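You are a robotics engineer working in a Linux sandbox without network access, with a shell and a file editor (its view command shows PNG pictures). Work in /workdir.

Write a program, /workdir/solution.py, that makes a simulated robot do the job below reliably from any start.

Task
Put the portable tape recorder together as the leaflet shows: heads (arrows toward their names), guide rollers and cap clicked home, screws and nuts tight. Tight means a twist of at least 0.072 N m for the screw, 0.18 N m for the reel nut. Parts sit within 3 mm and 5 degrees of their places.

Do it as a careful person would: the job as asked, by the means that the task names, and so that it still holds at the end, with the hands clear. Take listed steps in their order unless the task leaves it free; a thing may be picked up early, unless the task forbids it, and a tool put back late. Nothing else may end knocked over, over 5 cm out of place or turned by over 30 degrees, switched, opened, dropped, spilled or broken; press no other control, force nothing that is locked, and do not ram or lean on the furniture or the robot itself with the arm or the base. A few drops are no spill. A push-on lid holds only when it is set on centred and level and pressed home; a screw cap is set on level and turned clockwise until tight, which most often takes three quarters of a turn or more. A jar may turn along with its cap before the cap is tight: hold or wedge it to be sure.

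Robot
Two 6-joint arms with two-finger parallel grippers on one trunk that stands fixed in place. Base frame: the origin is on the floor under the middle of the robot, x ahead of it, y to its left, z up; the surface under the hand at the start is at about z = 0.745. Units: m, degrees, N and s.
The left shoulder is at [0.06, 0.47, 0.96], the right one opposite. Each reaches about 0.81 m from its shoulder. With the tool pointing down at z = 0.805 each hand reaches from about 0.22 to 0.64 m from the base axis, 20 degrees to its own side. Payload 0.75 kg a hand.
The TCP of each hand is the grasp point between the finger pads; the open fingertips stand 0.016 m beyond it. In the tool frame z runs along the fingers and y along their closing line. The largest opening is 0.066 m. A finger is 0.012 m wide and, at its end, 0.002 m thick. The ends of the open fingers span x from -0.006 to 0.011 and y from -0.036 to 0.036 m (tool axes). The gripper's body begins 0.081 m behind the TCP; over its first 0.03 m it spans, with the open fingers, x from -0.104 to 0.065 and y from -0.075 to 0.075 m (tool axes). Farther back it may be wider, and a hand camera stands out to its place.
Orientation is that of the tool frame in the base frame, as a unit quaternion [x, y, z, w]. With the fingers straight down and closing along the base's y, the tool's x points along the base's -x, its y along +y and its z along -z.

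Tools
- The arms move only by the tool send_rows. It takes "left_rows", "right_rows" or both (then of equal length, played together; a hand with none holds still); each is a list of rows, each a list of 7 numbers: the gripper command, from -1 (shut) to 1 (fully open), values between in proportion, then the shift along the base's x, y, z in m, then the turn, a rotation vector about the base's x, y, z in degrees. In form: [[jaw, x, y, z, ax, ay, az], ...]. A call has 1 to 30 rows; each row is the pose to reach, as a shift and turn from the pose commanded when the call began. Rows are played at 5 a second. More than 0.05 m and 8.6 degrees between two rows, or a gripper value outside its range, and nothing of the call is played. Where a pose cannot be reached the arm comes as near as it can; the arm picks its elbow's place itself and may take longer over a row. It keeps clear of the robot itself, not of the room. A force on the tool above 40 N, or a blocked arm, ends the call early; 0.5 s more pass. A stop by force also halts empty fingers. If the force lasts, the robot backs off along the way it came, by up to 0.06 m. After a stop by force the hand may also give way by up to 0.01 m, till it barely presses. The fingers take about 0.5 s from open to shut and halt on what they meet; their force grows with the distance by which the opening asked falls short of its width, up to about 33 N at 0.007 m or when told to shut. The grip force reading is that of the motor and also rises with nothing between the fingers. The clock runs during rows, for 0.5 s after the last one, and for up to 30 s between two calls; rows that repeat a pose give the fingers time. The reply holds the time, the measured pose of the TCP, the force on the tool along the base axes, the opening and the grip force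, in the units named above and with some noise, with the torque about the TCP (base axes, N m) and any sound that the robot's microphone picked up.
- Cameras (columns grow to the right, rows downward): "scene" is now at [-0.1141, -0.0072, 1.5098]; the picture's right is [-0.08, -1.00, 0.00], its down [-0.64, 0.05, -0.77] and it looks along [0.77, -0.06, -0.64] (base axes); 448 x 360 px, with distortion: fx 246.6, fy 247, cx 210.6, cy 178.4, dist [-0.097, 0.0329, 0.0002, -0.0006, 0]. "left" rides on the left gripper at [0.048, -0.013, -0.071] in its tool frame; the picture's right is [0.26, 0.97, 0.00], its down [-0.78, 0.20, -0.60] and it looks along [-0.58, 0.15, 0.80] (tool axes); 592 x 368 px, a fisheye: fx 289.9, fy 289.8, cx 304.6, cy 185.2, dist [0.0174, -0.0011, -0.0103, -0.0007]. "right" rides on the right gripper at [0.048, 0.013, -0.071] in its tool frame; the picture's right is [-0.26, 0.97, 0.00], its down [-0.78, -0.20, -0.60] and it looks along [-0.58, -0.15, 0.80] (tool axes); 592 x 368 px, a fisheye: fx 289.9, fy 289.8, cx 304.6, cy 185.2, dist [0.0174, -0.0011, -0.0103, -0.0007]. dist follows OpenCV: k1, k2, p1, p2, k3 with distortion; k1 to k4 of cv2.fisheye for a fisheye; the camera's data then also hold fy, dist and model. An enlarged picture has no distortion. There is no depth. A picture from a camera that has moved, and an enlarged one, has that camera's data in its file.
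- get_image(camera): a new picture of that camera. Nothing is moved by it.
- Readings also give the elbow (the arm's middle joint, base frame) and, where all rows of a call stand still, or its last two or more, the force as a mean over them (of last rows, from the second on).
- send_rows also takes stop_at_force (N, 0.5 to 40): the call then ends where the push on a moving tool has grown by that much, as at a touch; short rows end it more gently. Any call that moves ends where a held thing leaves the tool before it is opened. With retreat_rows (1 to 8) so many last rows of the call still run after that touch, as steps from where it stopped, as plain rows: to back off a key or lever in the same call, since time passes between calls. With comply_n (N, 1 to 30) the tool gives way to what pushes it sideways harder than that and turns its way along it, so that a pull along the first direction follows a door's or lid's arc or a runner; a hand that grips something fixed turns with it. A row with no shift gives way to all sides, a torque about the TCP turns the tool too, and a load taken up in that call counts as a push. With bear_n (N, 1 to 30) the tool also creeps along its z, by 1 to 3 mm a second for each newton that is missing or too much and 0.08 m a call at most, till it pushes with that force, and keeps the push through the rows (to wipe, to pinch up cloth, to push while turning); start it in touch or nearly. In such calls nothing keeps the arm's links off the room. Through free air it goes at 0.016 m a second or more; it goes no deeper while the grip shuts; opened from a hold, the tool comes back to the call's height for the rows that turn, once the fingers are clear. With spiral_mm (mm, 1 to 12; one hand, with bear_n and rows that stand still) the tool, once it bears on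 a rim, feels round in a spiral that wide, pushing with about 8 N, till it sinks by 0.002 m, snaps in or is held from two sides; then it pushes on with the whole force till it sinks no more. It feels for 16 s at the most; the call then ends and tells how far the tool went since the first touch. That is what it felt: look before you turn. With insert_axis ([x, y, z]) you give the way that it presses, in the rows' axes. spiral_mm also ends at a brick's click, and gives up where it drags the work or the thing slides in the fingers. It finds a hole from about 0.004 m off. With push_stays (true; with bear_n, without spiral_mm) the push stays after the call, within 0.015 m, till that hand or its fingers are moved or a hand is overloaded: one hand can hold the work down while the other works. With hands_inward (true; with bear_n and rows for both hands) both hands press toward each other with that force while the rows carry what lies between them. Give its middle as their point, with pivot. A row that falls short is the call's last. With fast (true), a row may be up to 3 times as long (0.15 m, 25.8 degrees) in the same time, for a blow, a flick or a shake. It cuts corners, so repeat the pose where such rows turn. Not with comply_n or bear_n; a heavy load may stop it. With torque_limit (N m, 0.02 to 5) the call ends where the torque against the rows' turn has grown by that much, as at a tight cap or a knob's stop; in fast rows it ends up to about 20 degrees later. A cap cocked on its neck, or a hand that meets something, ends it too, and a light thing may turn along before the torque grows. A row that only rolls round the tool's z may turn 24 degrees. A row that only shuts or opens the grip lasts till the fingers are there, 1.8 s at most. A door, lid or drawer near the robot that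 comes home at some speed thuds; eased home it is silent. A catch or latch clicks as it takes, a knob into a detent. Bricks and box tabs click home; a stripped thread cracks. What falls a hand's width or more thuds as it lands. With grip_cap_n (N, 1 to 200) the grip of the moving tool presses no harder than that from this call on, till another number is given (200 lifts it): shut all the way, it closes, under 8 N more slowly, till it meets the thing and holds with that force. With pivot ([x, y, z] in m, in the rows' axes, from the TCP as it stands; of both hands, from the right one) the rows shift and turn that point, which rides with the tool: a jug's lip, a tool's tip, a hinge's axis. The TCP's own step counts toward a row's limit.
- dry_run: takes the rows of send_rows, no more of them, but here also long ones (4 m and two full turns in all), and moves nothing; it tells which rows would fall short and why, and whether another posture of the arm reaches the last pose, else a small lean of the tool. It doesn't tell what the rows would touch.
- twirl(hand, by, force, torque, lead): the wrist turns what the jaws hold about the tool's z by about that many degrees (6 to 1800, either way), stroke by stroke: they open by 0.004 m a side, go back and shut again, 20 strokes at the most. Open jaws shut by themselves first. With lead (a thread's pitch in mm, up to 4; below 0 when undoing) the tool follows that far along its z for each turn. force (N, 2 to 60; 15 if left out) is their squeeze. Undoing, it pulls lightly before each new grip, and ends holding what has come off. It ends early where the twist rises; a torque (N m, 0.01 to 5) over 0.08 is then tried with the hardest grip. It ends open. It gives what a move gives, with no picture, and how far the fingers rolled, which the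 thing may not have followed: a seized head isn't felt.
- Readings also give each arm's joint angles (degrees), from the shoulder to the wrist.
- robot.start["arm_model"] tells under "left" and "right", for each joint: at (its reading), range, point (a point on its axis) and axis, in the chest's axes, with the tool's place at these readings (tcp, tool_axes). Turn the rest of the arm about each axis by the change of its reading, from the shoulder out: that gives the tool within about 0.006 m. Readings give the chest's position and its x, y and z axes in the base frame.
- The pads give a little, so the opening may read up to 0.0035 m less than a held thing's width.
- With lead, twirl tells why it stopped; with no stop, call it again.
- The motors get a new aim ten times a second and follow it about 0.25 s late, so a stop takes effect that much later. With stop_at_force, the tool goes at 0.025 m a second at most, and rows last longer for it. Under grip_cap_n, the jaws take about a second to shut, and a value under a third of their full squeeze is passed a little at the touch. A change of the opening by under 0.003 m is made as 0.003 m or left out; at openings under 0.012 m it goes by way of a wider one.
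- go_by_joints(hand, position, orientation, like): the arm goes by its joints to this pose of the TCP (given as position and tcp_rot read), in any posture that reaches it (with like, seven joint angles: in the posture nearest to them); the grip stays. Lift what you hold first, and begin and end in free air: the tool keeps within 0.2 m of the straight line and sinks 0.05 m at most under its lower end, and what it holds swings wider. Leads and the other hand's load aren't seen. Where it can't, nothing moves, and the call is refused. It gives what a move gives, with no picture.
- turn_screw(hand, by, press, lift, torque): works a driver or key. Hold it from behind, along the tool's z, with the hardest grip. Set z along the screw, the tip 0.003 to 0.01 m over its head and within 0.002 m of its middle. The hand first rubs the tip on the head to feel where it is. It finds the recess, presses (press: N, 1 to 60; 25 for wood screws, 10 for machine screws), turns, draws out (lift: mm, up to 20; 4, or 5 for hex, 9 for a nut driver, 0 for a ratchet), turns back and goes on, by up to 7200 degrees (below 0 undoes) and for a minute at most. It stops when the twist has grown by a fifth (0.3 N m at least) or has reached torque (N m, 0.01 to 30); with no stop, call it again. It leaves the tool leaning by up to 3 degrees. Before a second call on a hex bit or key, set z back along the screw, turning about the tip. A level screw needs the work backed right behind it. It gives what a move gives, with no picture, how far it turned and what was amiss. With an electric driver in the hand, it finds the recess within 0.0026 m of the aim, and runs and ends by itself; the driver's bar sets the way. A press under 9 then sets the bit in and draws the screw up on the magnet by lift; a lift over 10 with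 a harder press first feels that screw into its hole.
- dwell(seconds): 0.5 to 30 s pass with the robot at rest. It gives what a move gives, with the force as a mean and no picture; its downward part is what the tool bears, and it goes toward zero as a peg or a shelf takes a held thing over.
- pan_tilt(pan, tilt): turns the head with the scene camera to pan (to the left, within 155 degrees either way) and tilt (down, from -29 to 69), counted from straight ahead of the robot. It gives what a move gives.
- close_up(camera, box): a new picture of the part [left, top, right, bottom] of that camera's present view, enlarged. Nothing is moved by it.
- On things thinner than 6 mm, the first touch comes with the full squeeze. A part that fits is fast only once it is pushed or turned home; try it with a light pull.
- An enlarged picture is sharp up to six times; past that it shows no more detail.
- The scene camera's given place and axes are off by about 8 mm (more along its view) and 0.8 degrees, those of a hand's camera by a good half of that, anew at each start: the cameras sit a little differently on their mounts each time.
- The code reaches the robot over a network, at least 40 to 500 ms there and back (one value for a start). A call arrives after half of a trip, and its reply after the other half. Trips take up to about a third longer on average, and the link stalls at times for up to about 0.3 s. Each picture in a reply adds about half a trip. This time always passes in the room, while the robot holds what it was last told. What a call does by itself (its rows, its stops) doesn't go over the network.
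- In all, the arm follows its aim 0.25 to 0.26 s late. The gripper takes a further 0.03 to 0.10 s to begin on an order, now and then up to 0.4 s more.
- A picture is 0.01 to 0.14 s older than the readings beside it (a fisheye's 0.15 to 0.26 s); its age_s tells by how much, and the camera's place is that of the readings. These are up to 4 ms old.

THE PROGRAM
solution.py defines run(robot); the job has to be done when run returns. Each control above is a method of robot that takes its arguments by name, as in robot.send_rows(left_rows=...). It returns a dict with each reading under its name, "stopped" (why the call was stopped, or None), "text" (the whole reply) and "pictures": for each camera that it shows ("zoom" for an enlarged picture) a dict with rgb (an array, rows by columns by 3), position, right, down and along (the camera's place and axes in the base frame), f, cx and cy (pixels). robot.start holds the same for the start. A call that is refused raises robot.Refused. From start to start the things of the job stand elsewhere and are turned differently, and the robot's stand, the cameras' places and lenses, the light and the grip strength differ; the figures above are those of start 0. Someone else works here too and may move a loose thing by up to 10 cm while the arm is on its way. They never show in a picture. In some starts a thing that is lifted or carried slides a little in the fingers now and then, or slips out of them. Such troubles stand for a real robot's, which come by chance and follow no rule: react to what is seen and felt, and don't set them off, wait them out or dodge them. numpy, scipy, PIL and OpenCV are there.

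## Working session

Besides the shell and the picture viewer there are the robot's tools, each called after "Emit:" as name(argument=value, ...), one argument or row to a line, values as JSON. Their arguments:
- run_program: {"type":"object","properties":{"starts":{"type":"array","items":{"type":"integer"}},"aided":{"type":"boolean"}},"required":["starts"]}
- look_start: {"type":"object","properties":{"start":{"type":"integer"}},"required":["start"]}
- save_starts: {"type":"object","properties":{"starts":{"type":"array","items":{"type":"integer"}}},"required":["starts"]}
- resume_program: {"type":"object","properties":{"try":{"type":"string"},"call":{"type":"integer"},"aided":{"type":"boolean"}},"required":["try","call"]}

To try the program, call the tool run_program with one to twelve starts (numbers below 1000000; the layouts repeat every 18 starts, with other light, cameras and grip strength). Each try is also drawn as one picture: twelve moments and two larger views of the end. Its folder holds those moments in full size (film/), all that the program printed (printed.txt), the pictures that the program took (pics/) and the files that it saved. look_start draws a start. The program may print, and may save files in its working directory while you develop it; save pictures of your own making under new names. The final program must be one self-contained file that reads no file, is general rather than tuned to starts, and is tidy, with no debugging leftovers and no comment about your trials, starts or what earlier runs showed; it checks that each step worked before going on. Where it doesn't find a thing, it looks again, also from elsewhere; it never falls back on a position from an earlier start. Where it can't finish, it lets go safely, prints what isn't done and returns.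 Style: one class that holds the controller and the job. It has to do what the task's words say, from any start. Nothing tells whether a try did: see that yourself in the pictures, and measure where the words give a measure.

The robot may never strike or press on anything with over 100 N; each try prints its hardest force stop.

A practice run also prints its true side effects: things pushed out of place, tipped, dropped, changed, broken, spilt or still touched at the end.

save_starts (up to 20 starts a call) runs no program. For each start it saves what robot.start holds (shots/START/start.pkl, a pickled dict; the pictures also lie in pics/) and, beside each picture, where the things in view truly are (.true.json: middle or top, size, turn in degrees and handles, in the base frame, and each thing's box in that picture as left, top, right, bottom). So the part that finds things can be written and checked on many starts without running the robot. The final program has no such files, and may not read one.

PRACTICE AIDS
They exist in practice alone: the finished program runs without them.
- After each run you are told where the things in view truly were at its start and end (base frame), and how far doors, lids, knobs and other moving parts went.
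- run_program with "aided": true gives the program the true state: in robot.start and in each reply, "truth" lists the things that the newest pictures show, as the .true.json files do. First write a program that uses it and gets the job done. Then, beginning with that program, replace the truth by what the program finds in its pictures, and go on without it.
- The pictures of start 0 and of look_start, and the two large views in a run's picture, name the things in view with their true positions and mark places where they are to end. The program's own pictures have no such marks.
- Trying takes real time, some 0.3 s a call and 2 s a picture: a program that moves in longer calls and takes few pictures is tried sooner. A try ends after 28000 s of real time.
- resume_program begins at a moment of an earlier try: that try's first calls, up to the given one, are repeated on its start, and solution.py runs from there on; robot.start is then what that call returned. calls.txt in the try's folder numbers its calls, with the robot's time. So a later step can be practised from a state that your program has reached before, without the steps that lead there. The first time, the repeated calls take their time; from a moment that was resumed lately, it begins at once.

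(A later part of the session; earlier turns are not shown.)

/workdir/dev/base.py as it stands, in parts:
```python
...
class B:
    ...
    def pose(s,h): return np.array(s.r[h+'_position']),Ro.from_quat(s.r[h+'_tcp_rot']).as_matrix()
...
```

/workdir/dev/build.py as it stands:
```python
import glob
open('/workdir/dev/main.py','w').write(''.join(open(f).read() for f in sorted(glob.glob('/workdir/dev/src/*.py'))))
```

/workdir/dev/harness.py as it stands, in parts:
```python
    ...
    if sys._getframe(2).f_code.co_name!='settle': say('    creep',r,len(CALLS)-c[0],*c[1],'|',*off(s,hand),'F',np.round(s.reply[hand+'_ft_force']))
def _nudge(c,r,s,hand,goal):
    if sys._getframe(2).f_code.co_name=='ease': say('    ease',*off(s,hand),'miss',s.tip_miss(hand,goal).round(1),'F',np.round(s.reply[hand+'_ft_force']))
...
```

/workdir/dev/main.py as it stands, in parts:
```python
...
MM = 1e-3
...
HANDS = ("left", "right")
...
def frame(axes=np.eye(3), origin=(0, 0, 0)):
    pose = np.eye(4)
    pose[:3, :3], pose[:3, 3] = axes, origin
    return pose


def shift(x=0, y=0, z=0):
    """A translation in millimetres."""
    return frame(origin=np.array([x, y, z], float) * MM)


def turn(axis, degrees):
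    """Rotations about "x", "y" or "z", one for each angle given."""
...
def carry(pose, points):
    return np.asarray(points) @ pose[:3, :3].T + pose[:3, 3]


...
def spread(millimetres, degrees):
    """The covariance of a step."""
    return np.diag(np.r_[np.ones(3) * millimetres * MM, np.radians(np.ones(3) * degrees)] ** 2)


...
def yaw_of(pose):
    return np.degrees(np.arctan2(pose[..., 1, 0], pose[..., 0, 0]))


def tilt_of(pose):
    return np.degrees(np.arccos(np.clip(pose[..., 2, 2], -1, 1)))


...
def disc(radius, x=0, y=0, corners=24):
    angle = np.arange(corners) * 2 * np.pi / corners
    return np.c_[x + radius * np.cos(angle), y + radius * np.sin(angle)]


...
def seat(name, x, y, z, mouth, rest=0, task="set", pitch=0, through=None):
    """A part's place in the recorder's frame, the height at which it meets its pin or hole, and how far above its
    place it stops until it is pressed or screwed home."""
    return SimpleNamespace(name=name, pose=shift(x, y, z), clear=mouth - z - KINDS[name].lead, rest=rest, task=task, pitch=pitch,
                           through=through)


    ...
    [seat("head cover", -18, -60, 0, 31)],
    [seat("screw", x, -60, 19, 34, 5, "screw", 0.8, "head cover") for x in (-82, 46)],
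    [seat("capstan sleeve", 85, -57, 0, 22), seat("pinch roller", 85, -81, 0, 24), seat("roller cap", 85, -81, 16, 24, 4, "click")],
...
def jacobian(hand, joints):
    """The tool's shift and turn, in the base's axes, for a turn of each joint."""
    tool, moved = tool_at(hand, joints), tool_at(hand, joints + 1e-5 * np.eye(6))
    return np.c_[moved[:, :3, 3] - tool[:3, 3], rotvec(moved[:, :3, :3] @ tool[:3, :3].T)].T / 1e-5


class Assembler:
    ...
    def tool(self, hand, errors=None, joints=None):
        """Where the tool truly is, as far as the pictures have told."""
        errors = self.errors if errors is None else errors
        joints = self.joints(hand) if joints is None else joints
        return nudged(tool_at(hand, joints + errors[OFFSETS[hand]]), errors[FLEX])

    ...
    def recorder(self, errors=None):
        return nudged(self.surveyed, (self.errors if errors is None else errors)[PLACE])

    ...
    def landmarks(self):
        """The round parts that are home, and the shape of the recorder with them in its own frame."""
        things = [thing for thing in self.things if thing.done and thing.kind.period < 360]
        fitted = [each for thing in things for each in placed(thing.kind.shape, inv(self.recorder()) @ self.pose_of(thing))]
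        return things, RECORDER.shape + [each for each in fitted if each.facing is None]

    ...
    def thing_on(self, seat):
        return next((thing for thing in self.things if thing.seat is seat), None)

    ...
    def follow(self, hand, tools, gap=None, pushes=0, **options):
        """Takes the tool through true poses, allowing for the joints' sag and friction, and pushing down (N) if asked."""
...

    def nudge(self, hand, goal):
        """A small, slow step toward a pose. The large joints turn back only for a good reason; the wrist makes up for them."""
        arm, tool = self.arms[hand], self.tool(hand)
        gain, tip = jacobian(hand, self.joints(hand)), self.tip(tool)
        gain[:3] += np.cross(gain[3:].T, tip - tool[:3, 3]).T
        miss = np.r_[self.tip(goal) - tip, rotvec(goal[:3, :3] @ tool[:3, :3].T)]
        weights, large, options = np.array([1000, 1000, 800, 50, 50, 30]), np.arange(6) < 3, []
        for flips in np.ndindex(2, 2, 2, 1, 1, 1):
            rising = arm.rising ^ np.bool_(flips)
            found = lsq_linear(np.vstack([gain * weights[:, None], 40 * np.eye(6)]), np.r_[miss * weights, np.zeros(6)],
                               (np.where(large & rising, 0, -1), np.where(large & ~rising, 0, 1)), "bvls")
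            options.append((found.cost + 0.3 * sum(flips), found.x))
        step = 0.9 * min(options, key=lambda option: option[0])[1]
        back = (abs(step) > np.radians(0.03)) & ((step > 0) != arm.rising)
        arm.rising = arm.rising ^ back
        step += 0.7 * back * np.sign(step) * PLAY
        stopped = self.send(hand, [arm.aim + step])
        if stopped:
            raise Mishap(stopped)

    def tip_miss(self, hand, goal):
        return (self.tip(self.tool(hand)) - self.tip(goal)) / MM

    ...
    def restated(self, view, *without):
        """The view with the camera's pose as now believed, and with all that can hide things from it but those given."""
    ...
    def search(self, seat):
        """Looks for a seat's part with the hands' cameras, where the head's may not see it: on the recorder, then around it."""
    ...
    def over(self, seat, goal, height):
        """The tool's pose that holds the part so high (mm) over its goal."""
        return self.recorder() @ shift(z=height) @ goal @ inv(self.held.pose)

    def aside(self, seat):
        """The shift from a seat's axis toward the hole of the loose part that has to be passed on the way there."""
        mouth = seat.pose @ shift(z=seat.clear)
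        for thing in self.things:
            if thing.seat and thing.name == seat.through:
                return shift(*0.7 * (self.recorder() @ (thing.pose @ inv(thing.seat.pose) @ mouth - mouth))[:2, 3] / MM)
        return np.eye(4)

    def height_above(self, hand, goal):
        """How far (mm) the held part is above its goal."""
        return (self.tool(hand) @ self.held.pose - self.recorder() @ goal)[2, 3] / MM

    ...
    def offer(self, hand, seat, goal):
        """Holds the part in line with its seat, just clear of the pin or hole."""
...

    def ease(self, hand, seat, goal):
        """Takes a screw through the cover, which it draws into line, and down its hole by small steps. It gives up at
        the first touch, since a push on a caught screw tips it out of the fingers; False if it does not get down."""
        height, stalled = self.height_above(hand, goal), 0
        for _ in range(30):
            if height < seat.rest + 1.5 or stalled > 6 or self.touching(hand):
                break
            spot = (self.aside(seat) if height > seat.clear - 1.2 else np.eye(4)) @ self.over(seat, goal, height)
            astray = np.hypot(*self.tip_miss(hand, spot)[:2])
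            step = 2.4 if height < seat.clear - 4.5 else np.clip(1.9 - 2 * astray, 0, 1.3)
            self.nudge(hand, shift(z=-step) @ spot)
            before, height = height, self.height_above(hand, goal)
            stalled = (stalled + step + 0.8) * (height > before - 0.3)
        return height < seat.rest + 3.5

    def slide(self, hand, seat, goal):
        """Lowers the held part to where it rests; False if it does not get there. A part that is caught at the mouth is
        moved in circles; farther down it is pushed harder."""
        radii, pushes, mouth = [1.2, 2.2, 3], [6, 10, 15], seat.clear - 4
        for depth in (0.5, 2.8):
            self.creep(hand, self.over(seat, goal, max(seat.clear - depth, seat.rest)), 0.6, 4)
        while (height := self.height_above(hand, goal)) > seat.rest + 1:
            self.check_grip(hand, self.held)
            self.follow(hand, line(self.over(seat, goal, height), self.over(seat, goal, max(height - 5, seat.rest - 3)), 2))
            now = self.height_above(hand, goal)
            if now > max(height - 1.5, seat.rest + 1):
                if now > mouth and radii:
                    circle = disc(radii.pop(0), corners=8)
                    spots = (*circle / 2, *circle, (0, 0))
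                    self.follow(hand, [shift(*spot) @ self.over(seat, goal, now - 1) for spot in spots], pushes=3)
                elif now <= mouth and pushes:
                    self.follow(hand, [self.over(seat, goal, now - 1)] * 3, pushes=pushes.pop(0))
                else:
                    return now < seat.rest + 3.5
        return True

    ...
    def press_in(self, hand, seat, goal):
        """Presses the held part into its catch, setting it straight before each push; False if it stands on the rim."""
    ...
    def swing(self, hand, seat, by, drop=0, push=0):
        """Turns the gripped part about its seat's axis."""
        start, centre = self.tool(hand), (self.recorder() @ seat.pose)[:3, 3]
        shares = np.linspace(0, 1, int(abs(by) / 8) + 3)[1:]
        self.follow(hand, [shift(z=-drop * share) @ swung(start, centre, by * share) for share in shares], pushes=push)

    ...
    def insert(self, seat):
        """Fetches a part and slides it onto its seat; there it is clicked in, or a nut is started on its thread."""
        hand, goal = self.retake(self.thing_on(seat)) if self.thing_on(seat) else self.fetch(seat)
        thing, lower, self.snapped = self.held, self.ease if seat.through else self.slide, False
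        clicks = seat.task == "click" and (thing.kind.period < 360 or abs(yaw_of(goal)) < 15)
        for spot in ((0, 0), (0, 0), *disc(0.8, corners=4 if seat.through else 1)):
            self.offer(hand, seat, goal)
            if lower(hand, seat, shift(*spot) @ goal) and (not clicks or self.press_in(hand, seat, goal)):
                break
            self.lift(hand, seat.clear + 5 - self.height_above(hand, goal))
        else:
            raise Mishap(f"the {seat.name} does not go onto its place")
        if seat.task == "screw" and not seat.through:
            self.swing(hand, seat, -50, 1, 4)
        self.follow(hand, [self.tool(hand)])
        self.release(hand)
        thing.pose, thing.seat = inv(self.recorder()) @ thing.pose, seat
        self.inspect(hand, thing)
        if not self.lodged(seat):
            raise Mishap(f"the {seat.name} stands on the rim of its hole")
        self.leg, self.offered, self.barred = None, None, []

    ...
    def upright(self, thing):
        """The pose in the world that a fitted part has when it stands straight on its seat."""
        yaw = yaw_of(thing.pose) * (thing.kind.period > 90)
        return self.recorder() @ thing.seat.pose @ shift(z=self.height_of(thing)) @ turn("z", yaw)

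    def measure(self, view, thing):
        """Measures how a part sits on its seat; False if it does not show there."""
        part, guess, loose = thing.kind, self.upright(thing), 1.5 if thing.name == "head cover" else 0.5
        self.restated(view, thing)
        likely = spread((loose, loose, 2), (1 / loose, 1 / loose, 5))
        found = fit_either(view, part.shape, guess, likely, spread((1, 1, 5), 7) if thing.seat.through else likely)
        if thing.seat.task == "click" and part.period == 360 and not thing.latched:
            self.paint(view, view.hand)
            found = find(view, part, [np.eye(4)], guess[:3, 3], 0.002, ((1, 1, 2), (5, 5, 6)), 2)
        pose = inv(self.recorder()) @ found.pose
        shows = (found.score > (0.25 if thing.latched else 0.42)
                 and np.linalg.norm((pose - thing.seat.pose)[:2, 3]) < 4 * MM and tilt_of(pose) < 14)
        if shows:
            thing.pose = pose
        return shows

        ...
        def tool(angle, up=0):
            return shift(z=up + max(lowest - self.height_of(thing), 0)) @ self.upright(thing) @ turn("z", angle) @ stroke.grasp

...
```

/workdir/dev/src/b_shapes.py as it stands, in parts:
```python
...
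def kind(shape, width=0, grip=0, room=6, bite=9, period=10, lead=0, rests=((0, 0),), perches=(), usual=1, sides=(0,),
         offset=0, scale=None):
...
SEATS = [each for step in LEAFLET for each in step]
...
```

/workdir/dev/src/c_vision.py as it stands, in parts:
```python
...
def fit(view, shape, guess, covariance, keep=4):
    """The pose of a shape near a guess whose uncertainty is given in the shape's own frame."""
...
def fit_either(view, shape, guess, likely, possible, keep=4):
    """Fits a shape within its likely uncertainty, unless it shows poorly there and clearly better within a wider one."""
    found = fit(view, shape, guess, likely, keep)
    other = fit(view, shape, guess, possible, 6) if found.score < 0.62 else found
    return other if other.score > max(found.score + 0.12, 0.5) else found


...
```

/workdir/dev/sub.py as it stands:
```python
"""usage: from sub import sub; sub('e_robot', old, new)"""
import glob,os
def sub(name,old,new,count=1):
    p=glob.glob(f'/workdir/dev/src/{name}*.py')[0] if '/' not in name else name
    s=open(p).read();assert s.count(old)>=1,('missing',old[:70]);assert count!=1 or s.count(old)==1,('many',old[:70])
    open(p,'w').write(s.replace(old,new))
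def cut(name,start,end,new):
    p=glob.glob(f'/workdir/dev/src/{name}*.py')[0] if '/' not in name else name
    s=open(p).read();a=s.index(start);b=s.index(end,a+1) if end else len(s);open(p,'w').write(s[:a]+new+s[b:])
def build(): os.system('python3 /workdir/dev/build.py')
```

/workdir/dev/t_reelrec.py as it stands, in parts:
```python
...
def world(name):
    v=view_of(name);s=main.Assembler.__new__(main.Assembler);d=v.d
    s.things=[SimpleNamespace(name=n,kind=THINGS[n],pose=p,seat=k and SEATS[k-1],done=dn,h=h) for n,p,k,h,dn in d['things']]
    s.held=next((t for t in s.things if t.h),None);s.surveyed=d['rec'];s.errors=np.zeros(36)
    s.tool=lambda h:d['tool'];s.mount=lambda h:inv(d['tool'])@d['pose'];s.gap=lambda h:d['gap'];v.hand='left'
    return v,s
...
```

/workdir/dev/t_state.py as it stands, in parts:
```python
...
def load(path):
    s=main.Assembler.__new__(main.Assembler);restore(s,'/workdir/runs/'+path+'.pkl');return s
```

```bash
cd /workdir/dev; cat > t_easej.py <<'E'
from dbg import *
C=pickle.load(open('/workdir/runs/033_start%s/calls.pkl'%sys.argv[1],'rb'))
for c in C:
    if float(sys.argv[2])<=c['t']<=float(sys.argv[3]) and 'nudge' in c['caller']:
        f=lambda v:' '.join('%5.2f'%x for x in np.degrees(v[:5]))
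        print('%3.0f'%c['t'],'e' if 'ease' in c['caller'] else 'c','da',f(c['aim']-c['aim0']),'| dq',f(c['q']-c['q0']),'| w',f(c['aim']-c['q']),'|',''.join('+' if x else '-' for x in c['lead'][:5]),round(c['F'][2]))
E
python3 t_easej.py 201 230 277; python3 - <<'E'
from dbg import *
C=pickle.load(open('/workdir/runs/033_start201/calls.pkl','rb'));c=[c for c in C if c['t']>240][0]
print(jacobian(c['hand'],c['q'])[:3]*1e3*np.pi/180)
E
```

```text
230 e da  0.00  0.00  0.13  0.01 -0.22 | dq  0.01 -0.01  0.01 -0.05 -0.02 | w  0.22 -1.97 -0.32 -0.30  0.12 | +-+-- -2
231 e da  0.00  0.00  0.09  0.26  0.21 | dq  0.00 -0.03  0.09 -0.11  0.22 | w  0.22 -1.95 -0.32  0.08  0.11 | +-+++ -3
232 e da  0.00  0.00  0.03  0.13 -0.33 | dq  0.02 -0.00 -0.02  0.55  0.01 | w  0.20 -1.95 -0.27 -0.34 -0.22 | +-++- -1
233 e da  0.00  0.00  0.12 -0.59 -0.22 | dq -0.02 -0.00  0.01 -0.55 -0.23 | w  0.22 -1.94 -0.17 -0.38 -0.21 | +-+-- -1
234 e da  0.00  0.00  0.13  0.25 -0.05 | dq  0.04 -0.03  0.05 -0.03 -0.07 | w  0.18 -1.91 -0.08 -0.11 -0.19 | +-++- -1
235 e da  0.00  0.00  0.04 -0.02  0.31 | dq  0.02 -0.00  0.31 -0.05 -0.00 | w  0.15 -1.91 -0.35 -0.07  0.12 | +-+++ -1
236 e da  0.00  0.00  0.06 -0.43 -0.31 | dq -0.01 -0.02 -0.02  0.04  0.08 | w  0.16 -1.89 -0.28 -0.55 -0.27 | +-+-- -2
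237 e da  0.00  0.00  0.04 -0.20 -0.18 | dq  0.01 -0.01  0.09 -0.53 -0.56 | w  0.15 -1.88 -0.32 -0.21  0.12 | +-+-- -1
238 e da  0.00 -0.01  0.00  0.28  0.50 | dq  0.01 -0.05  0.12  0.01  0.49 | w  0.14 -1.84 -0.44  0.06  0.13 | +-+++ -2
239 e da  0.00  0.00  0.00  0.03 -0.35 | dq  0.01 -0.02  0.01 -0.01  0.03 | w  0.14 -1.82 -0.45  0.09 -0.25 | +-++- 0
240 e da  0.00 -0.00  0.00  0.00 -0.19 | dq  0.00 -0.03  0.04  0.00 -0.71 | w  0.14 -1.80 -0.50  0.09  0.27 | +-++- -1
241 e da  0.00  0.00  0.05 -0.32  0.53 | dq -0.00 -0.00  0.02 -0.07  0.33 | w  0.14 -1.80 -0.47 -0.16  0.48 | +-+-+ -2
242 e da  0.00  0.00  0.13 -0.09 -0.21 | dq  0.02 -0.01  0.09 -0.05  0.04 | w  0.12 -1.79 -0.43 -0.20  0.23 | +-+-- 0
243 e da  0.00  0.00  0.15 -0.16 -0.13 | dq -0.00 -0.00  0.01  0.00  0.00 | w  0.12 -1.78 -0.29 -0.36  0.11 | +-+-- -2
244 e da  0.00  0.00  0.15 -0.15 -0.15 | dq  0.00 -0.01  0.02 -0.06 -0.05 | w  0.12 -1.77 -0.16 -0.45  0.01 | +-+-- -1
245 e da  0.00  0.00  0.16 -0.13 -0.12 | dq -0.01 -0.05  0.09 -0.21 -0.05 | w  0.13 -1.72 -0.10 -0.38 -0.06 | +-+-- -1
246 e da  0.00  0.00  0.16 -0.01 -0.14 | dq  0.03 -0.03  0.48 -0.15 -0.16 | w  0.09 -1.69 -0.42 -0.23 -0.04 | +-+-- -1
247 e da -0.46 -0.09  0.00  0.53 -0.51 | dq -0.03 -0.02  0.00  0.41 -0.41 | w -0.34 -1.75 -0.43 -0.12 -0.14 | --++- -2
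248 e da -0.22 -0.03  0.00  0.12 -0.28 | dq -0.15 -0.01  0.01  0.11 -0.31 | w -0.42 -1.78 -0.44 -0.11 -0.11 | --++- -2
248 e da -0.12 -0.03  0.00  0.13 -0.10 | dq -0.13  0.00 -0.02 -0.03 -0.31 | w -0.41 -1.82 -0.42  0.05  0.09 | --++- 0
249 e da -0.03 -0.01  0.00  0.19  0.32 | dq -0.13 -0.05  0.06  0.33  0.02 | w -0.31 -1.77 -0.48 -0.10  0.39 | --+++ -2
250 e da  0.00  0.00  0.00  0.18 -0.26 | dq -0.02 -0.00 -0.02  0.04  0.17 | w -0.29 -1.77 -0.46  0.04 -0.04 | --++- -1
251 e da  0.00 -0.05  0.00  0.23 -0.22 | dq -0.01 -0.03  0.03  0.45 -0.33 | w -0.28 -1.79 -0.50 -0.18  0.07 | --++- -2
252 e da -0.04  0.00  0.17 -0.34 -0.26 | dq  0.00  0.00  0.05 -0.09 -0.14 | w -0.33 -1.79 -0.38 -0.43 -0.05 | --+-- -1
253 e da -0.05  0.00  0.17 -0.09 -0.19 | dq -0.01 -0.01 -0.03  0.01  0.16 | w -0.36 -1.79 -0.19 -0.53 -0.40 | --+-- -1
254 e da -0.04  0.00  0.12 -0.03 -0.26 | dq -0.04 -0.03  0.39 -0.29 -0.75 | w -0.37 -1.76 -0.45 -0.26  0.09 | --+-- -2
255 e da -0.07  0.00  0.00  0.02  0.51 | dq -0.08  0.00  0.15 -0.09  0.36 | w -0.36 -1.76 -0.61 -0.15  0.25 | --+-+ -2
256 e da -0.01  0.00  0.05  0.25 -0.36 | dq -0.01 -0.00  0.00 -0.03  0.03 | w -0.36 -1.75 -0.56  0.13 -0.14 | --++- -1
257 e da  0.00  0.00  0.00  0.06 -0.15 | dq -0.02 -0.07  0.16  0.01 -0.42 | w -0.34 -1.68 -0.72  0.18  0.13 | --++- -2
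264 c da  0.00  0.16  0.13 -0.02  0.25 | dq  0.00  0.11  0.21 -0.00 -0.04 | w  0.27 -0.49 -0.37 -0.33  0.24 | +++-+ 2
266 c da  0.00  0.38  0.00 -0.19 -0.27 | dq  0.04  0.21  0.06 -0.01 -0.07 | w  0.22 -0.35 -0.43 -0.50  0.03 | +++-- 2
267 c da  0.00  0.20  0.00 -0.36 -0.01 | dq -0.02  0.16  0.15 -0.56 -0.12 | w  0.24 -0.32 -0.58 -0.29  0.14 | +++-- 2
268 e da  0.00  0.10  0.00  0.02 -0.08 | dq  0.03  0.20  0.06 -0.12 -0.03 | w  0.21 -0.42 -0.64 -0.16  0.08 | +++-- 2
269 e da  0.00  0.10  0.00 -0.07 -0.13 | dq -0.01  0.18  0.00 -0.11 -0.16 | w  0.23 -0.49 -0.65 -0.12  0.11 | +++-- 2
270 e da  0.00  0.11  0.00 -0.03 -0.08 | dq  0.01  0.22 -0.07  0.02  0.06 | w  0.22 -0.59 -0.58 -0.17 -0.03 | +++-- 2
271 e da  0.04  0.00  0.00 -0.02 -0.19 | dq  0.12  0.16 -0.03 -0.03  0.03 | w  0.14 -0.75 -0.55 -0.15 -0.25 | +++-- 1
272 e da  0.00  0.04  0.00 -0.22 -0.16 | dq  0.01  0.03  0.00  0.06 -0.03 | w  0.13 -0.73 -0.55 -0.43 -0.38 | +++-- 1
273 e da  0.00  0.28  0.00 -0.37 -0.25 | dq  0.01  0.01 -0.01 -0.28 -0.32 | w  0.12 -0.46 -0.54 -0.52 -0.32 | +++-- 2
274 e da  0.00  0.03  0.01 -0.15  0.36 | dq -0.00  0.05 -0.02 -0.05  0.05 | w  0.13 -0.48 -0.51 -0.62 -0.01 | +++-+ 1
275 e da  0.00  0.03  0.03 -0.12  0.12 | dq  0.03  0.14  0.02 -0.11  0.25 | w  0.10 -0.59 -0.49 -0.64 -0.14 | +++-+ 2
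276 e da  0.00  0.24  0.00 -0.18 -0.36 | dq  0.01  0.30  0.01 -0.40 -0.26 | w  0.09 -0.65 -0.50 -0.42 -0.24 | +++-- 3
277 e da  0.00  0.21  0.01 -0.04 -0.04 | dq  0.03  0.27 -0.03 -0.04  0.08 | w  0.06 -0.72 -0.46 -0.43 -0.36 | +++-- 3
[[  7.85  -1.3   -3.62   0.13  -3.44   0.  ]
 [  7.19   0.89   2.46   1.93   0.5    0.  ]
 [  0.   -10.36  -5.82  -2.23   0.23   0.  ]]
```

```bash
cd /workdir/dev; cat > t_easef.py <<'E'
from dbg import *
for f in sorted(glob.glob('/workdir/runs/03[13]_*/calls.pkl')):
    C=pickle.load(open(f,'rb'));o=[]
    for h in HANDS:
        c=[c for c in C if c['hand']==h and 'nudge' in c['caller'] and ('ease' in c['caller'] or 'offer' in c['caller'] or 'settle' in c['caller'] and 'take' not in c['caller'])]
        mv=[x for x in c if np.degrees(x['q'][1]-x['q0'][1])>.08]
        if len(mv)>4: o.append('%s n%3d F %s w %s'%(h[0],len(mv),np.percentile([x['F'][2] for x in mv],[10,50,90,100]).round(1),np.percentile([np.degrees(x['aim'][1]-x['q'][1]) for x in mv],[10,50,90]).round(2)))
    print(f[14:26],' | '.join(o))
E
python3 t_easef.py
```

```text
031_start180 l n 56 F [0.8 1.6 2.8 7.2] w [-0.81 -0.57 -0.31] | r n 97 F [0.4 1.6 2.7 4.3] w [-0.88 -0.58 -0.37]
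031_start181 l n 62 F [0.3 1.5 2.3 4.1] w [-0.92 -0.56 -0.32] | r n 65 F [0.4 1.5 2.5 7.8] w [-0.91 -0.62 -0.43]
031_start182 l n 60 F [0.2 1.1 2.4 8.5] w [-0.89 -0.64 -0.39] | r n 88 F [0.4 1.4 2.2 4.8] w [-0.82 -0.61 -0.36]
031_start184 l n 78 F [0.6 1.6 2.5 3.2] w [-0.84 -0.57 -0.34] | r n 79 F [0.5 1.5 2.3 2.9] w [-0.8  -0.61 -0.39]
031_start186 
031_start187 l n 65 F [0.1 1.5 2.4 4.3] w [-0.87 -0.54 -0.35] | r n 97 F [ 0.3  1.3  2.4 15. ] w [-0.88 -0.6  -0.3 ]
031_start189 l n 44 F [0.7 1.7 2.6 5.1] w [-0.8  -0.54 -0.25] | r n 77 F [0.9 1.8 2.5 7.1] w [-0.87 -0.58 -0.32]
031_start190 l n 91 F [0.4 1.4 2.1 3.7] w [-0.79 -0.52 -0.29] | r n 58 F [0.6 1.4 2.4 3. ] w [-0.92 -0.64 -0.42]
031_start192 l n 50 F [0.4 1.4 2.2 2.9] w [-0.93 -0.73 -0.39] | r n 80 F [0.5 1.4 2.5 5.3] w [-0.82 -0.59 -0.42]
031_start194 l n 95 F [0.6 1.6 2.4 7.9] w [-0.81 -0.56 -0.3 ] | r n 50 F [0.3 1.4 2.2 3.9] w [-0.94 -0.62 -0.43]
031_start196 l n 36 F [0.4 1.4 2.  2.5] w [-0.86 -0.61 -0.29] | r n116 F [0.7 1.6 2.8 9.3] w [-0.87 -0.6  -0.27]
031_start197 l n 51 F [ 0.1  1.1  2.3 10.4] w [-0.86 -0.64 -0.35] | r n 24 F [1.  2.3 3.3 3.3] w [-0.8  -0.58 -0.44]
033_start201 l n 16 F [0.8 2.  2.7 2.8] w [-1.1  -0.54 -0.34] | r n 22 F [0.4 1.1 2.  2.4] w [-0.78 -0.59 -0.28]
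033_start202 l n 11 F [0.6 1.3 2.1 2.2] w [-0.66 -0.55 -0.34] | r n 45 F [0.7 1.5 2.1 3. ] w [-0.85 -0.64 -0.5 ]
033_start203 l n 42 F [ 0.6  1.5  3.2 11.1] w [-0.81 -0.52 -0.29] | r n  5 F [0.9 1.4 5.8 6.3] w [-0.73 -0.54 -0.23]
033_start204 r n 35 F [0.7 1.7 3.  3.9] w [-0.85 -0.56 -0.41]
033_start205 l n 20 F [1.1 1.6 2.1 3.5] w [-0.88 -0.69 -0.45] | r n 26 F [1.  1.4 2.4 3.3] w [-0.92 -0.73 -0.41]
033_start206 l n 15 F [0.4 1.1 1.9 2.8] w [-0.68 -0.55 -0.33] | r n 14 F [0.6 1.8 2.3 2.4] w [-0.77 -0.65 -0.37]
033_start208 l n 40 F [0.9 1.6 2.5 4.3] w [-0.83 -0.61 -0.36] | r n 33 F [0.7 1.5 2.1 2.3] w [-0.82 -0.71 -0.53]
033_start209 l n 45 F [0.5 1.4 2.3 4.7] w [-0.79 -0.56 -0.35]
033_start211 l n 19 F [0.1 0.9 2.2 2.8] w [-1.02 -0.8  -0.5 ] | r n 14 F [1.3 1.6 2.  2.8] w [-0.87 -0.62 -0.45]
033_start212 l n 31 F [-0.7  1.3  3.2  6.5] w [-0.83 -0.53 -0.38] | r n  9 F [1.1 1.5 1.9 1.9] w [-0.9  -0.69 -0.53]
033_start213 l n 35 F [0.5 1.7 3.4 4.1] w [-0.75 -0.61 -0.49] | r n  5 F [0.7 1.4 1.8 2. ] w [-0.64 -0.63 -0.49]
033_start215 l n 72 F [0.5 1.2 2.3 3.4] w [-0.97 -0.7  -0.44] | r n 18 F [0.9 1.5 2.1 2.4] w [-0.94 -0.63 -0.48]
```

```bash
cd /workdir/dev; grep -n "def fit_either" -A12 src/c_vision.py; grep -n "def seat" -A8 src/b_shapes.py; grep -n "def disc" -A4 src/*.py; grep -n "def cover_shape" -A10 src/b_shapes.py; cat > t_cover.py <<'E'
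from t_reelrec import *
for f in sorted(glob.glob('/workdir/runs/033*/log.txt')):
    P=None;out=[]
    for l in open(f):
        m=re.search(r'-> (v\d+)',l)
        if m: n=m[1]
        if '=====' in l and 'screw' in l and 'insert' in l: out.append('\n   #'+l.split()[3])
        if 'EASE' in l: out.append('E'+l.split()[2][0])
        if 'MEASURE head cover' in l:
            m=re.search(r'cover (\w+) ([\d.]+) \[(.*?)\] yaw (\S+) tilt \S+ truth (.*)',l);xy=[float(x) for x in m[3].split()];t=re.findall(r', (-?[\d.]+), ',m[5])
            old=shift(*xy)@SEATS[3].pose@turn('z',float(m[4]))
            if P is None: P=old;out.append('(%.1f %.1f)'%tuple((carry(P,[(-.064,0,0),(.064,0,0)])[:,1]+.06)*1e3));continue
            v,s=world(f.split('/')[3]+'/'+n);things,shape=s.landmarks();s.restated(v,*things)
            rec=fit(v,shape,s.recorder(),spread(1,.3),0).pose
            c=s.thing_on(SEATS[3]);s.restated(v,c)
            g=rec@frame(origin=P[:3,3])@turn('z',yaw_of(P))
            r=fit_either(v,c.kind.shape,g,spread((1.3,1.3,.7),(.5,.5,1.3)),spread((3,3,1),(1,1,3)))
            if r.score>.42: P=inv(rec)@r.pose
            e=lambda P:tuple((carry(P,[(-.064,0,0),(.064,0,0)])[:,1]+.06)*1e3)
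            out.append('(%.1f %.1f n%d o%.1f %.1f t%s)'%(*e(P),r.points,*e(old),t[0][:-2] if t else '?'))
    print(f[23:26],' '.join(out))
E
timeout 500 python3 t_cover.py
```

```text
215:def fit_either(view, shape, guess, likely, possible, keep=4):
216-    """Fits a shape within its likely uncertainty, unless it shows poorly there and clearly better within a wider one."""
217-    found = fit(view, shape, guess, likely, keep)
218-    other = fit(view, shape, guess, possible, 6) if found.score < 0.62 else found
219-    return other if other.score > max(found.score + 0.12, 0.5) else found
220-
221-
222-# ---------------------------------------------------------------- finding things by their colours
223-
224-def sigmoid(x):
225-    return 0.5 + 0.5 * np.tanh(x / 2)
226-
227-
263:def seat(name, x, y, z, mouth, rest=0, task="set", pitch=0, through=None):
264-    """A part's place in the recorder's frame, the height at which it meets its pin or hole, and how far above its
265-    place it stops until it is pressed or screwed home."""
266-    return SimpleNamespace(name=name, pose=shift(x, y, z), clear=mouth - z - KINDS[name].lead, rest=rest, task=task, pitch=pitch,
267-                           through=through)
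268-
269-
270-LEAFLET = [
271-    [seat(name, x, -60, 8, 8, 6.5, "click") for name, x in (("erase head", -52), ("record head", -18), ("playback head", 16))],
src/b_shapes.py:11:def disc(radius, x=0, y=0, corners=24):
src/b_shapes.py-12-    angle = np.arange(corners) * 2 * np.pi / corners
src/b_shapes.py-13-    return np.c_[x + radius * np.cos(angle), y + radius * np.sin(angle)]
src/b_shapes.py-14-
src/b_shapes.py-15-
116:def cover_shape():
117-    holes = mark(disc(3.15, -64), 34) + mark(disc(3.15, 64), 34)
118-    walls = prism(oblong(-75, -72, -16.5, 16.5), 0, 34, "dark") + prism(oblong(72, 75, -16.5, 16.5), 0, 34, "dark")
119-    for wall in walls:
120-        wall.edges = wall.edges[np.minimum(wall.edges[:, 2], wall.edges[:, 5]) < 30 * MM]
121-    top = prism(oblong(-75, 75, -16.5, 16.5), 31, 34, "slate", rims=(False, True))
122-    back = prism(oblong(-75, 75, 14, 16.5), 0, 31, "dark", rims=(True, False))
123-    return top + walls + back + holes
124-
125-
126-def reel_shape():
201 (2.0 1.0) 
   #4 (2.4 1.1 n276 o2.3 1.1 t-1) (2.5 1.1 n283 o2.4 1.2 t-1) EF (-1.1 0.8 n287 o-1.4 0.6 t1) (-1.1 0.8 n292 o-1.1 0.9 t1) ET 
   #5 (-0.7 1.1 n176 o-0.7 1.1 t0) (-0.6 1.3 n198 o-0.7 1.3 t0) ET
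202 (0.2 -0.8) 
   #4 (1.9 -0.3 n203 o1.6 -0.4 t-1) (1.9 -0.4 n173 o1.8 -0.4 t-1) EF (1.5 0.1 n211 o1.4 -0.0 t0) (1.6 0.1 n168 o1.6 0.0 t0) EF (1.7 -0.1 n212 o1.6 -0.2 t0) (1.9 -0.1 n172 o1.6 -0.2 t0) EF (1.7 -0.0 n211 o1.5 -0.1 t0) (1.9 -0.1 n176 o1.8 -0.2 t0) EF (3.1 0.1 n216 o2.9 -0.1 t-1) (3.5 -0.1 n176 o3.3 -0.1 t-1) EF (4.1 0.1 n212 o3.8 -0.0 t-2) (4.2 0.0 n180 o4.0 -0.0 t-2) EF
203 (0.9 0.7) 
   #4 (0.5 0.6 n288 o0.2 0.4 t0) (0.4 0.5 n254 o0.2 0.4 t0) ET 
   #5 (-1.2 0.3 n132 o-1.1 0.3 t0) (-1.3 0.4 n133 o-1.2 0.4 t0) EF (-0.7 0.4 n110 o-0.8 0.4 t0) (-1.5 -0.0 n128 o-1.3 0.1 t0) EF (-1.5 0.2 n131 o-1.4 0.2 t0) (-1.7 -0.3 n135 o-1.6 -0.2 t0) EF (-0.1 1.3 n103 o-0.6 1.2 t1) (0.1 1.4 n131 o-0.1 1.3 t1) EF (0.3 2.5 n129 o-1.4 1.6 t1) (0.3 2.6 n143 o-0.1 2.3 t1) ET
204 (0.7 0.9) 
   #4 (0.3 0.9 n63 o0.2 0.4 t0) (0.3 0.8 n68 o0.0 0.2 t0) ET 
   #5 (0.3 0.8 n0 o0.0 0.2 t1) (-0.0 0.2 n10 o-0.4 -0.2 t1) ET
205 (-0.4 -0.2) 
   #4 (-0.5 -1.1 n98 o-0.4 -0.4 t0) (-0.4 -0.9 n99 o-0.2 -0.0 t0) EF (0.4 -1.1 n103 o0.6 -0.4 t0) (0.4 -0.8 n101 o0.7 -0.3 t0) EF (0.5 -1.2 n101 o0.6 -0.6 t0) (0.6 -0.6 n102 o0.7 -0.5 t0) ET 
   #5 (-2.8 -0.5 n41 o-1.0 -1.0 t0) (0.6 -1.2 n69 o-0.2 0.0 t0) EF (-0.2 -0.6 n53 o-1.3 -0.3 t0) (-0.5 -0.2 n63 o0.4 0.0 t0) ET
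206 (1.7 1.7) 
   #4 (1.1 1.5 n25 o1.4 -2.0 t0) (1.5 -0.2 n28 o1.2 -1.4 t0) ET 
   #5 (-0.3 0.9 n76 o-1.4 0.4 t1) (-0.8 0.6 n84 o-1.7 0.3 t1) ET
208 (2.9 3.7) 
   #4 (2.4 3.2 n273 o2.1 3.1 t0) (2.3 3.1 n283 o2.1 2.9 t0) EF (1.9 2.9 n257 o1.7 2.7 t0) (2.1 2.8 n279 o1.9 2.7 t0) ET 
   #5 (0.2 3.0 n184 o0.0 2.6 t1) (0.1 3.3 n185 o0.0 3.2 t1) EF (0.5 -0.1 n185 o0.4 -0.4 t-1) (0.5 -0.2 n192 o0.5 -0.1 t-1) EF (0.5 0.2 n179 o0.5 -0.1 t0) (0.4 0.4 n193 o0.4 0.4 t0) ET
209 (1.1 1.3) 
   #4 (-0.6 -0.1 n272 o-1.1 -0.5 t0) (0.4 -0.1 n273 o0.4 -0.2 t0) EF (-0.5 1.0 n306 o-0.4 1.0 t1) (-0.4 1.0 n268 o-0.4 1.0 t1) EF (-0.2 0.8 n296 o-0.4 0.8 t1) (-0.4 1.0 n270 o-0.4 1.0 t1) EF (-0.3 0.8 n304 o-0.4 0.8 t1) (-0.3 1.2 n269 o-0.4 1.2 t1) ET 
   #5 (0.4 0.5 n110 o0.6 1.2 t0) (0.7 1.4 n104 o0.8 1.6 t0) EF (0.9 1.3 n87 o0.8 1.2 t0) (1.1 1.1 n98 o0.8 0.6 t0) EF (1.1 1.3 n89 o1.0 1.2 t0) (1.4 1.2 n101 o1.1 1.1 t0) EF (1.5 1.0 n88 o1.3 1.3 t0) (1.6 1.0 n108 o1.4 1.0 t0) ET
211 (2.2 1.2) 
   #4 (0.8 0.9 n289 o0.4 0.8 t0) (0.6 0.8 n307 o0.6 0.8 t0) ET 
   #5 (-0.7 0.8 n261 o-0.9 0.5 t1) (-0.5 1.1 n237 o-0.6 1.0 t1) EF (-0.0 0.3 n241 o-0.0 0.2 t0) (-0.1 -0.0 n228 o-0.1 -0.1 t0) ET
212 (1.8 1.6) 
   #4 (1.2 1.0 n27 o1.4 -1.8 t0) (1.4 -0.4 n32 o1.3 -1.5 t0) EF (1.4 -0.4 n22 o1.6 -1.6 t0) (1.6 -1.1 n30 o1.3 -0.9 t0) ET 
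   #5 (0.7 1.3 n165 o0.8 1.4 t0) (0.8 1.4 n174 o0.8 1.4 t0) ET
213 (2.6 3.6) 
   #4 (2.7 3.3 n298 o2.3 3.3 t1) (1.8 3.4 n314 o1.6 3.4 t1) ET 
   #5 (0.0 2.8 n134 o-1.7 1.5 t2) (-0.0 2.9 n148 o-2.2 1.0 t2) EF (0.1 1.7 n132 o-1.9 -0.1 t1) (-0.0 1.7 n148 o-2.0 -0.2 t1) ET
215 (2.4 4.8) 
   #4 
   #4 (2.3 4.5 n13 o-1.1 0.7 t1) (2.5 3.4 n27 o2.6 0.2 t1) EF (2.5 3.3 n15 o-0.8 0.2 t1) (2.5 2.5 n28 o2.5 -0.1 t1) EF (2.7 2.1 n19 o-0.6 0.6 t1) (2.5 2.0 n27 o2.8 -0.2 t1) ET 
   #5 (2.1 3.3 n16 o2.0 -2.6 t2) (0.4 3.6 n22 o2.9 -3.7 t2) EF (0.4 3.3 n8 o2.5 -2.9 t2) (-0.5 3.7 n25 o3.2 -3.8 t2) EF (-0.5 3.3 n8 o2.7 -3.3 t2) (-1.4 3.5 n25 o3.2 -3.6 t2) EF (-1.4 3.5 n0 o2.8 -3.2 t2) (-1.9 3.3 n25 o3.0 -3.6 t2) EF (-1.8 3.4 n9 o2.7 -3.1 t2) (-2.5 3.5 n23 o2.9 -3.5 t2) EF (-2.5 3.6 n8 o2.3 -2.7 t2) (-2.6 3.6 n23 o3.0 -3.8 t2) EF 
   #5 (-0.4 3.9 n109 o-0.1 4.1 t2) (-0.3 3.9 n103 o-0.6 3.8 t2) EF (-0.5 2.7 n111 o-0.6 2.6 t2) (-0.1 2.8 n100 o-0.4 2.8 t2) EF (-0.4 1.4 n98 o-0.3 1.3 t1) (-0.3 1.2 n101 o-0.2 1.2 t1) EF (-0.2 1.0 n85 o-0.2 1.0 t1) (-0.1 0.9 n102 o-0.3 0.7 t1)
```

```bash
cd /workdir/dev; cp -r src src_033; python3 - <<'E'
from sub import *
cut('f_job','    def ease(self','    def slide(self','''    def ease(self, hand, seat, goal):
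        """Lowers a screw or the cover by small steps and with a light touch, since a push tips the one and drags the other.
        A screw draws the cover into line, and feels round for its hole where it is caught. False if it does not get down."""
        spots = [(0, 0), *disc(0.9, corners=6), *disc(1.6, corners=8)]
        for _ in range(50):
            height, load = self.height_above(hand, goal), self.reply[hand + "_ft_force"][2]
            spots = spots[int(load > 3.8):]
            if height < seat.rest + (3.5 if load > 3.8 else 1.5) or not spots:
                break
            aim = shift(*spots[0]) @ (self.aside(seat) if height > seat.clear - 2 else np.eye(4)) @ self.over(seat, goal, height)
            miss = self.tip_miss(hand, aim)[:2]
            astray = np.hypot(*miss)
            step = 2.6 if seat.rest + 4 < height < seat.clear - 5 else np.clip(2 - 2 * astray, 0.4, 1.3)
            self.nudge(hand, shift(*miss * (astray < 0.4), -np.clip(4.8 - load, 0, step)) @ aim, sinking=True)
        return self.height_above(hand, goal) < seat.rest + 3.5

''')
sub('f_job','''        thing, lower, self.snapped = self.held, self.ease if seat.through else self.slide, False
''','''        thing, gently, self.snapped = self.held, seat.name in ("head cover", "screw"), False
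''')
sub('f_job','''        for spot in ((0, 0), (0, 0), *disc(0.8, corners=4 if seat.through else 1)):
            self.offer(hand, seat, goal)
            if lower(hand, seat, shift(*spot) @ goal) and (not clicks or self.press_in(hand, seat, goal)):
''','''        for _ in range(5 if seat.through else 3):
            self.offer(hand, seat, goal)
            if (self.ease if gently else self.slide)(hand, seat, goal) and (not clicks or self.press_in(hand, seat, goal)):
''')
sub('f_job','''        if seat.task == "screw" and not seat.through:
            self.swing(hand, seat, -50, 1, 4)
        self.follow(hand, [self.tool(hand)])
''','''        if not gently:
            if seat.task == "screw":
                self.swing(hand, seat, -50, 1, 4)
            self.follow(hand, [self.tool(hand)])
''')
cut('f_job','        part, guess, loose = thing.kind','        if thing.seat.task == "click" and part.period == 360','''        part, guess, cover = thing.kind, self.upright(thing), thing.name == "head cover"
        doubts = [spread((0.5, 0.5, 2), (2, 2, 5))] * 2
        if cover:  # it has play on its pillars
            guess[:2, 3] = (self.recorder() @ thing.pose)[:2, 3]
            doubts = spread(1.3, (0.5, 0.5, 1.3)), spread(3, (1, 1, 3))
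        elif thing.seat.through:
            doubts[1] = spread((1, 1, 5), 7)
        found = fit_either(self.restated(view, thing), part.shape, guess, *doubts)
''')
sub('f_job','''        shows = (found.score > (0.25 if thing.latched else 0.42)
                 and np.linalg.norm((pose - thing.seat.pose)[:2, 3]) < 4 * MM and tilt_of(pose) < 14)''','''        shows = (found.score > (0.25 if thing.latched else 0.42) and found.points >= 35 * cover
                 and np.linalg.norm((pose - thing.seat.pose)[:2, 3]) < (6 if cover else 4) * MM and tilt_of(pose) < 14)''')
sub('e_robot','''    def nudge(self, hand, goal):
        """A small, slow step toward a pose. The large joints turn back only for a good reason; the wrist makes up for them."""''','''    def nudge(self, hand, goal, sinking=False):
        """A small, slow step toward a pose. The large joints turn back only for a good reason, and the wrist makes up for them.
        While the tool is sinking, the shoulder only lowers the arm."""''')
sub('e_robot','''            options.append((found.cost + 0.3 * sum(flips), found.x))''','''            options.append((found.cost + 0.3 * sum(flips) + 100 * (sinking and not rising[1]), found.x))''')
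sub('b_shapes','''seat("screw", x, -60, 19, 34, 5,''','''seat("screw", x, -60, 19, 36.5, 5,''')
build()
s=open('harness.py').read().replace('def _nudge(c,r,s,hand,goal):','def _nudge(c,r,s,hand,goal,**k):');open('harness.py','w').write(s)
E
python3 - <<'E'
from dbg import *
for f in glob.glob('/workdir/runs/033_*/calls.pkl'):
    C=pickle.load(open(f,'rb'))
    print({h:np.round([min(j),max(j)],1).tolist() for h in HANDS for j in [[jacobian(h,c['q'])[2,1]*17.45 for c in C if c['hand']==h and 'ease' in c['caller']]] if j},end=' ')
E
grep -v '##' /workdir/runs/033_start215/log.txt | awk '$1>=171 && $1<=210' | cut -c1-150
```

```text
{'left': [-11.0, -9.2]} {'left': [-9.1, -9.0], 'right': [-11.6, -11.6]} {'left': [-10.4, -8.6]} {'right': [-10.3, -10.2]} {'left': [-9.3, -9.3], 'right': [-10.3, -10.2]} {'left': [-11.7, -11.6], 'right': [-10.7, -10.6]} {'left': [-10.1, -8.6]} {'left': [-9.4, -9.4], 'right': [-11.5, -11.4]} {'left': [-11.3, -9.6], 'right': [-9.9, -9.8]} {'left': [-10.4, -10.3], 'right': [-9.2, -9.1]} {'left': [-9.1, -9.1], 'right': [-10.1, -10.0]} {'right': [-12.1, -10.3]}    171 look left -> v013
   171   rec True 0.89 219 [ 0.  -0.1  0.3  0.1  0.3 -0. ]
   171   MEASURE head cover True 0.94 [-0.8  3.6  0.5] yaw 1.03 tilt 0.41 truth [(np.float64(0.5), 1.0, 1)]
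   171 ===== head cover 3 finish
   171 state at call 95
   171 ===== screw 4 insert
   171 state at call 95
   171 TAKE screw left lean -50 cost 1.3 rise 0.0 last True end [479.5  74.3 833.2] 26 0 tilts 31 50 cpu 51.85
   179 look left -> v014
   179   rest screw True 0.79 0.74 moved [-7.6  1.9 -0.2] at [363.2 174.4 748.6] tilt 81.02
   179 TAKE screw left lean 80 cost 3.58 rise 0.0 last False end [387.6  18.6 747.1] -165 81 tilts 1 1 cpu 53.91
   187 look left -> v015
   187   rest screw True 0.8 0.54 moved [-0.73 -0.22  0.22] at [362.5 174.1 748.8] tilt 81.0
   190   settle 3 calls, miss [ 0.1  0.3 -0.4] of 1.5 Fz 1.7
   191 look left -> v016
   198   settle 8 calls, miss [-0.2 -0.1  0.5] of 0.6 Fz -2.1
   200   settle 2 calls, miss [-0.  -0.2 -0. ] of 0.6 Fz 1.1
   201   grip 0 -> 0.0 25.5
   201 MISHAP screw: the screw is not between the fingers
   201    in ['run', 'advance', 'insert', 'fetch', 'take', 'check_grip']
   202   grip 10.0 -> 9.9 0.0
   208 overview [1924  694] -> v017
   208   spot 0.67 [531.6 -10.5 807.6] -93.22
   208   things 0.74 block:1.46 emeel:1.45 emeel:1.43 reble:1.44 reble:1.42 scver:1.18 guler:1.37 guler:1.37 piler:1.34 renut:1.35 renut:1.31 rocap:1.
   208   things 0.81 reead:1.12
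   208 SURVEY 19 rec [534.4 -11.2 814.3] -93.5 err [-0.5  0.2 -0.   1.6  0.5 -0.2] [-1.  -0.2 -0.1  2.4  1.8 -2.6] [ 0.2  9.4 -0.2  0.  -0.1 -0.3] cpu
   208 ===== screw 4 insert
   208 state at call 130
   208 TAKE screw left lean -85 cost 3.45 rise 0.0 last False end [339.6  -2.6 747.1] 165 81 tilts 4 4 cpu 75.98
```

```bash
cd /workdir/dev; cat pics.py; python3 pics.py 033_start215 14 15 16; grep -v '##' /workdir/runs/033_start215/log.txt | awk '$1>=208 && $1<=270' | grep -E "rest|second|grip|TAKE|held" | cut -c1-150
```

```text
from dbg import *
R='/workdir/runs/'+sys.argv[1]+'/'
ims=[]
for n in sys.argv[2:]:
    f=glob.glob(R+'v%03d_*.jpg'%int(n))[0];im=cv2.imread(f)[...,::-1].copy();cv2.putText(im,n,(10,30),0,1,(255,255,0),2);ims.append(im)
sheet(ims,3,size=(592,592))
   208 TAKE screw left lean -85 cost 3.45 rise 0.0 last False end [339.6  -2.6 747.1] 165 81 tilts 4 4 cpu 75.98
   236   rest screw True 0.75 0.48 moved [-3.2 -3.5 -0.1] at [340.4 269.1 748.7] tilt 80.99
   236 TAKE screw left lean 70 cost 3.57 rise 0.0 last False end [387.6  18.6 747.1] -165 81 tilts 11 11 cpu 78.32
   241   rest screw True 0.78 0.55 moved [-0.45  0.42 -0.06] at [340.  269.5 748.6] tilt 80.99
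   252   grip 0 -> 7.8 32.3
   259   held 0.76 grip at [ 3.   0.1 12.6] slid [0.14 0.12 0.18] [-0.3  0.9  1. ] gap 7.8
   264   grip 18 -> 17.9 0.1
   265 TAKE screw left lean -50 cost 0.97 rise 0.0 last True end [479.5  74.3 833.2] 26 0 tilts 31 50 cpu 80.51
```

View /workdir/dev/m.png

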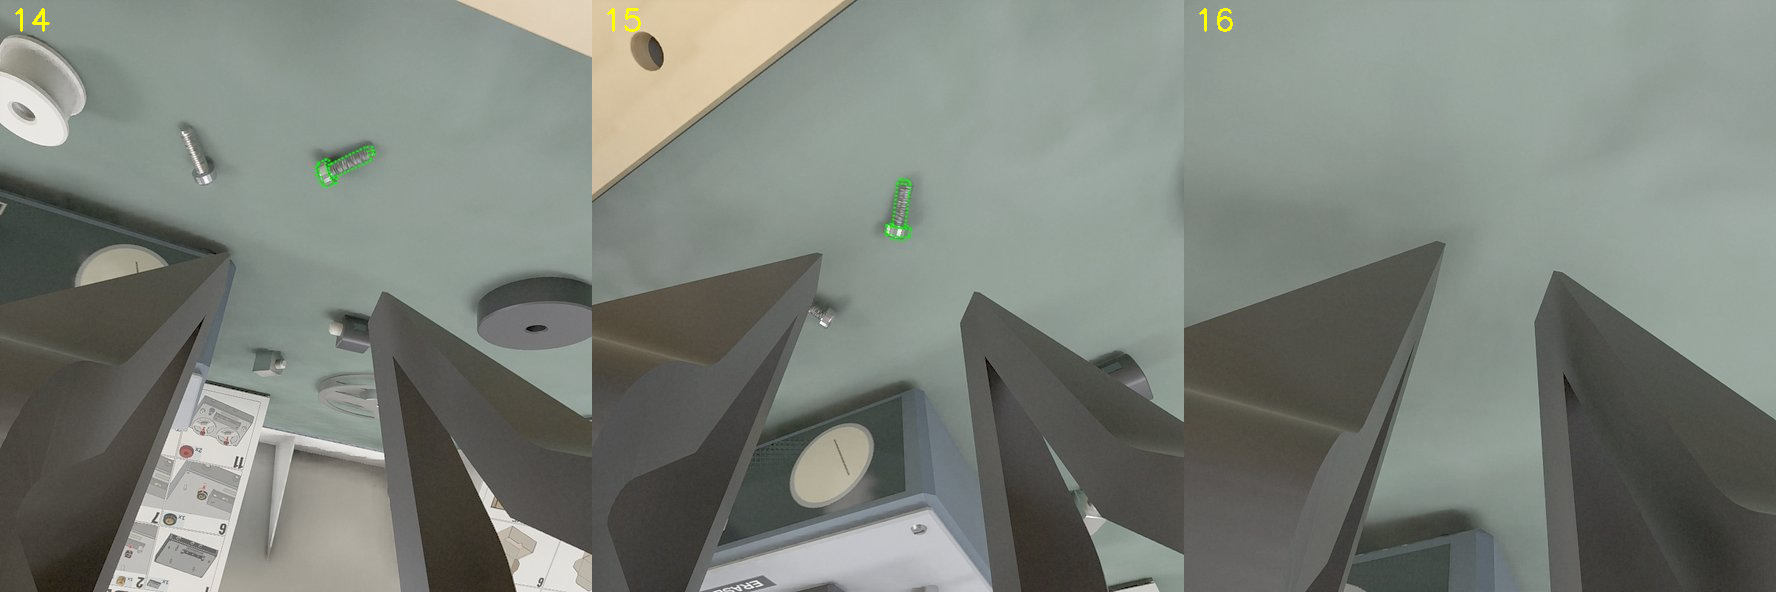

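```bash
cd /workdir; python3 - <<'E'
import glob,re,collections,numpy as np
H=collections.defaultdict(list)
for f in sorted(glob.glob('runs/03[13]_*/log.txt')):
    L=[l for l in open(f) if '##' not in l];cur=None
    for i,l in enumerate(L):
        w=l.split()
        if len(w)<3: continue
        if w[1]=='TAKE': cur=l.split('TAKE')[1].split(' lean')[0].rsplit(' ',1)[0]
        if w[1]=='second':
            H[cur].append(float(w[2]))
            if float(w[2])<.4: print(f[5:17],cur,l.strip()[:70],'|',L[i+1].strip()[:40])
for k in H: print(k,len(H[k]),np.percentile(H[k],[0,5,25,50]).round(2))
E
```

```text
031_start187  screw 629   second 0.39 [ 0.2  0.   0.2 -1.4  0.   0.2] | 630   grip 0 -> 7.7 33.1
031_start192  screw 710   second 0.37 [-0.  -0.4  0.1 -0.2  0.   0. ] | 710   grip 0 -> 7.9 32.8
031_start192  screw 750   second 0.39 [-0.2  0.1 -0.1  0.8  0.  -0.1] | 750   grip 0 -> 7.8 33.4
031_start194  screw 923   second 0.39 [ 0.  -0.1  0.1  0.1  0.  -0. ] | 925   grip 0 -> 7.8 33.2
 erase head 26 [0.52 0.6  0.67 0.78]
 record head 22 [0.44 0.52 0.59 0.78]
 playback head 23 [0.56 0.57 0.7  0.78]
 head cover 29 [0.65 0.76 0.86 0.9 ]
 screw 49 [0.37 0.39 0.47 0.55]
 capstan sleeve 11 [0.75 0.76 0.83 0.85]
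 pinch roller 15 [0.45 0.72 0.86 0.89]
 roller cap 14 [0.82 0.85 0.92 0.92]
 guide roller 20 [0.71 0.85 0.91 0.92]
 reel table 22 [0.83 0.84 0.9  0.92]
 empty reel 25 [0.68 0.71 0.8  0.82]
 reel nut 23 [0.46 0.46 0.52 0.54]
```

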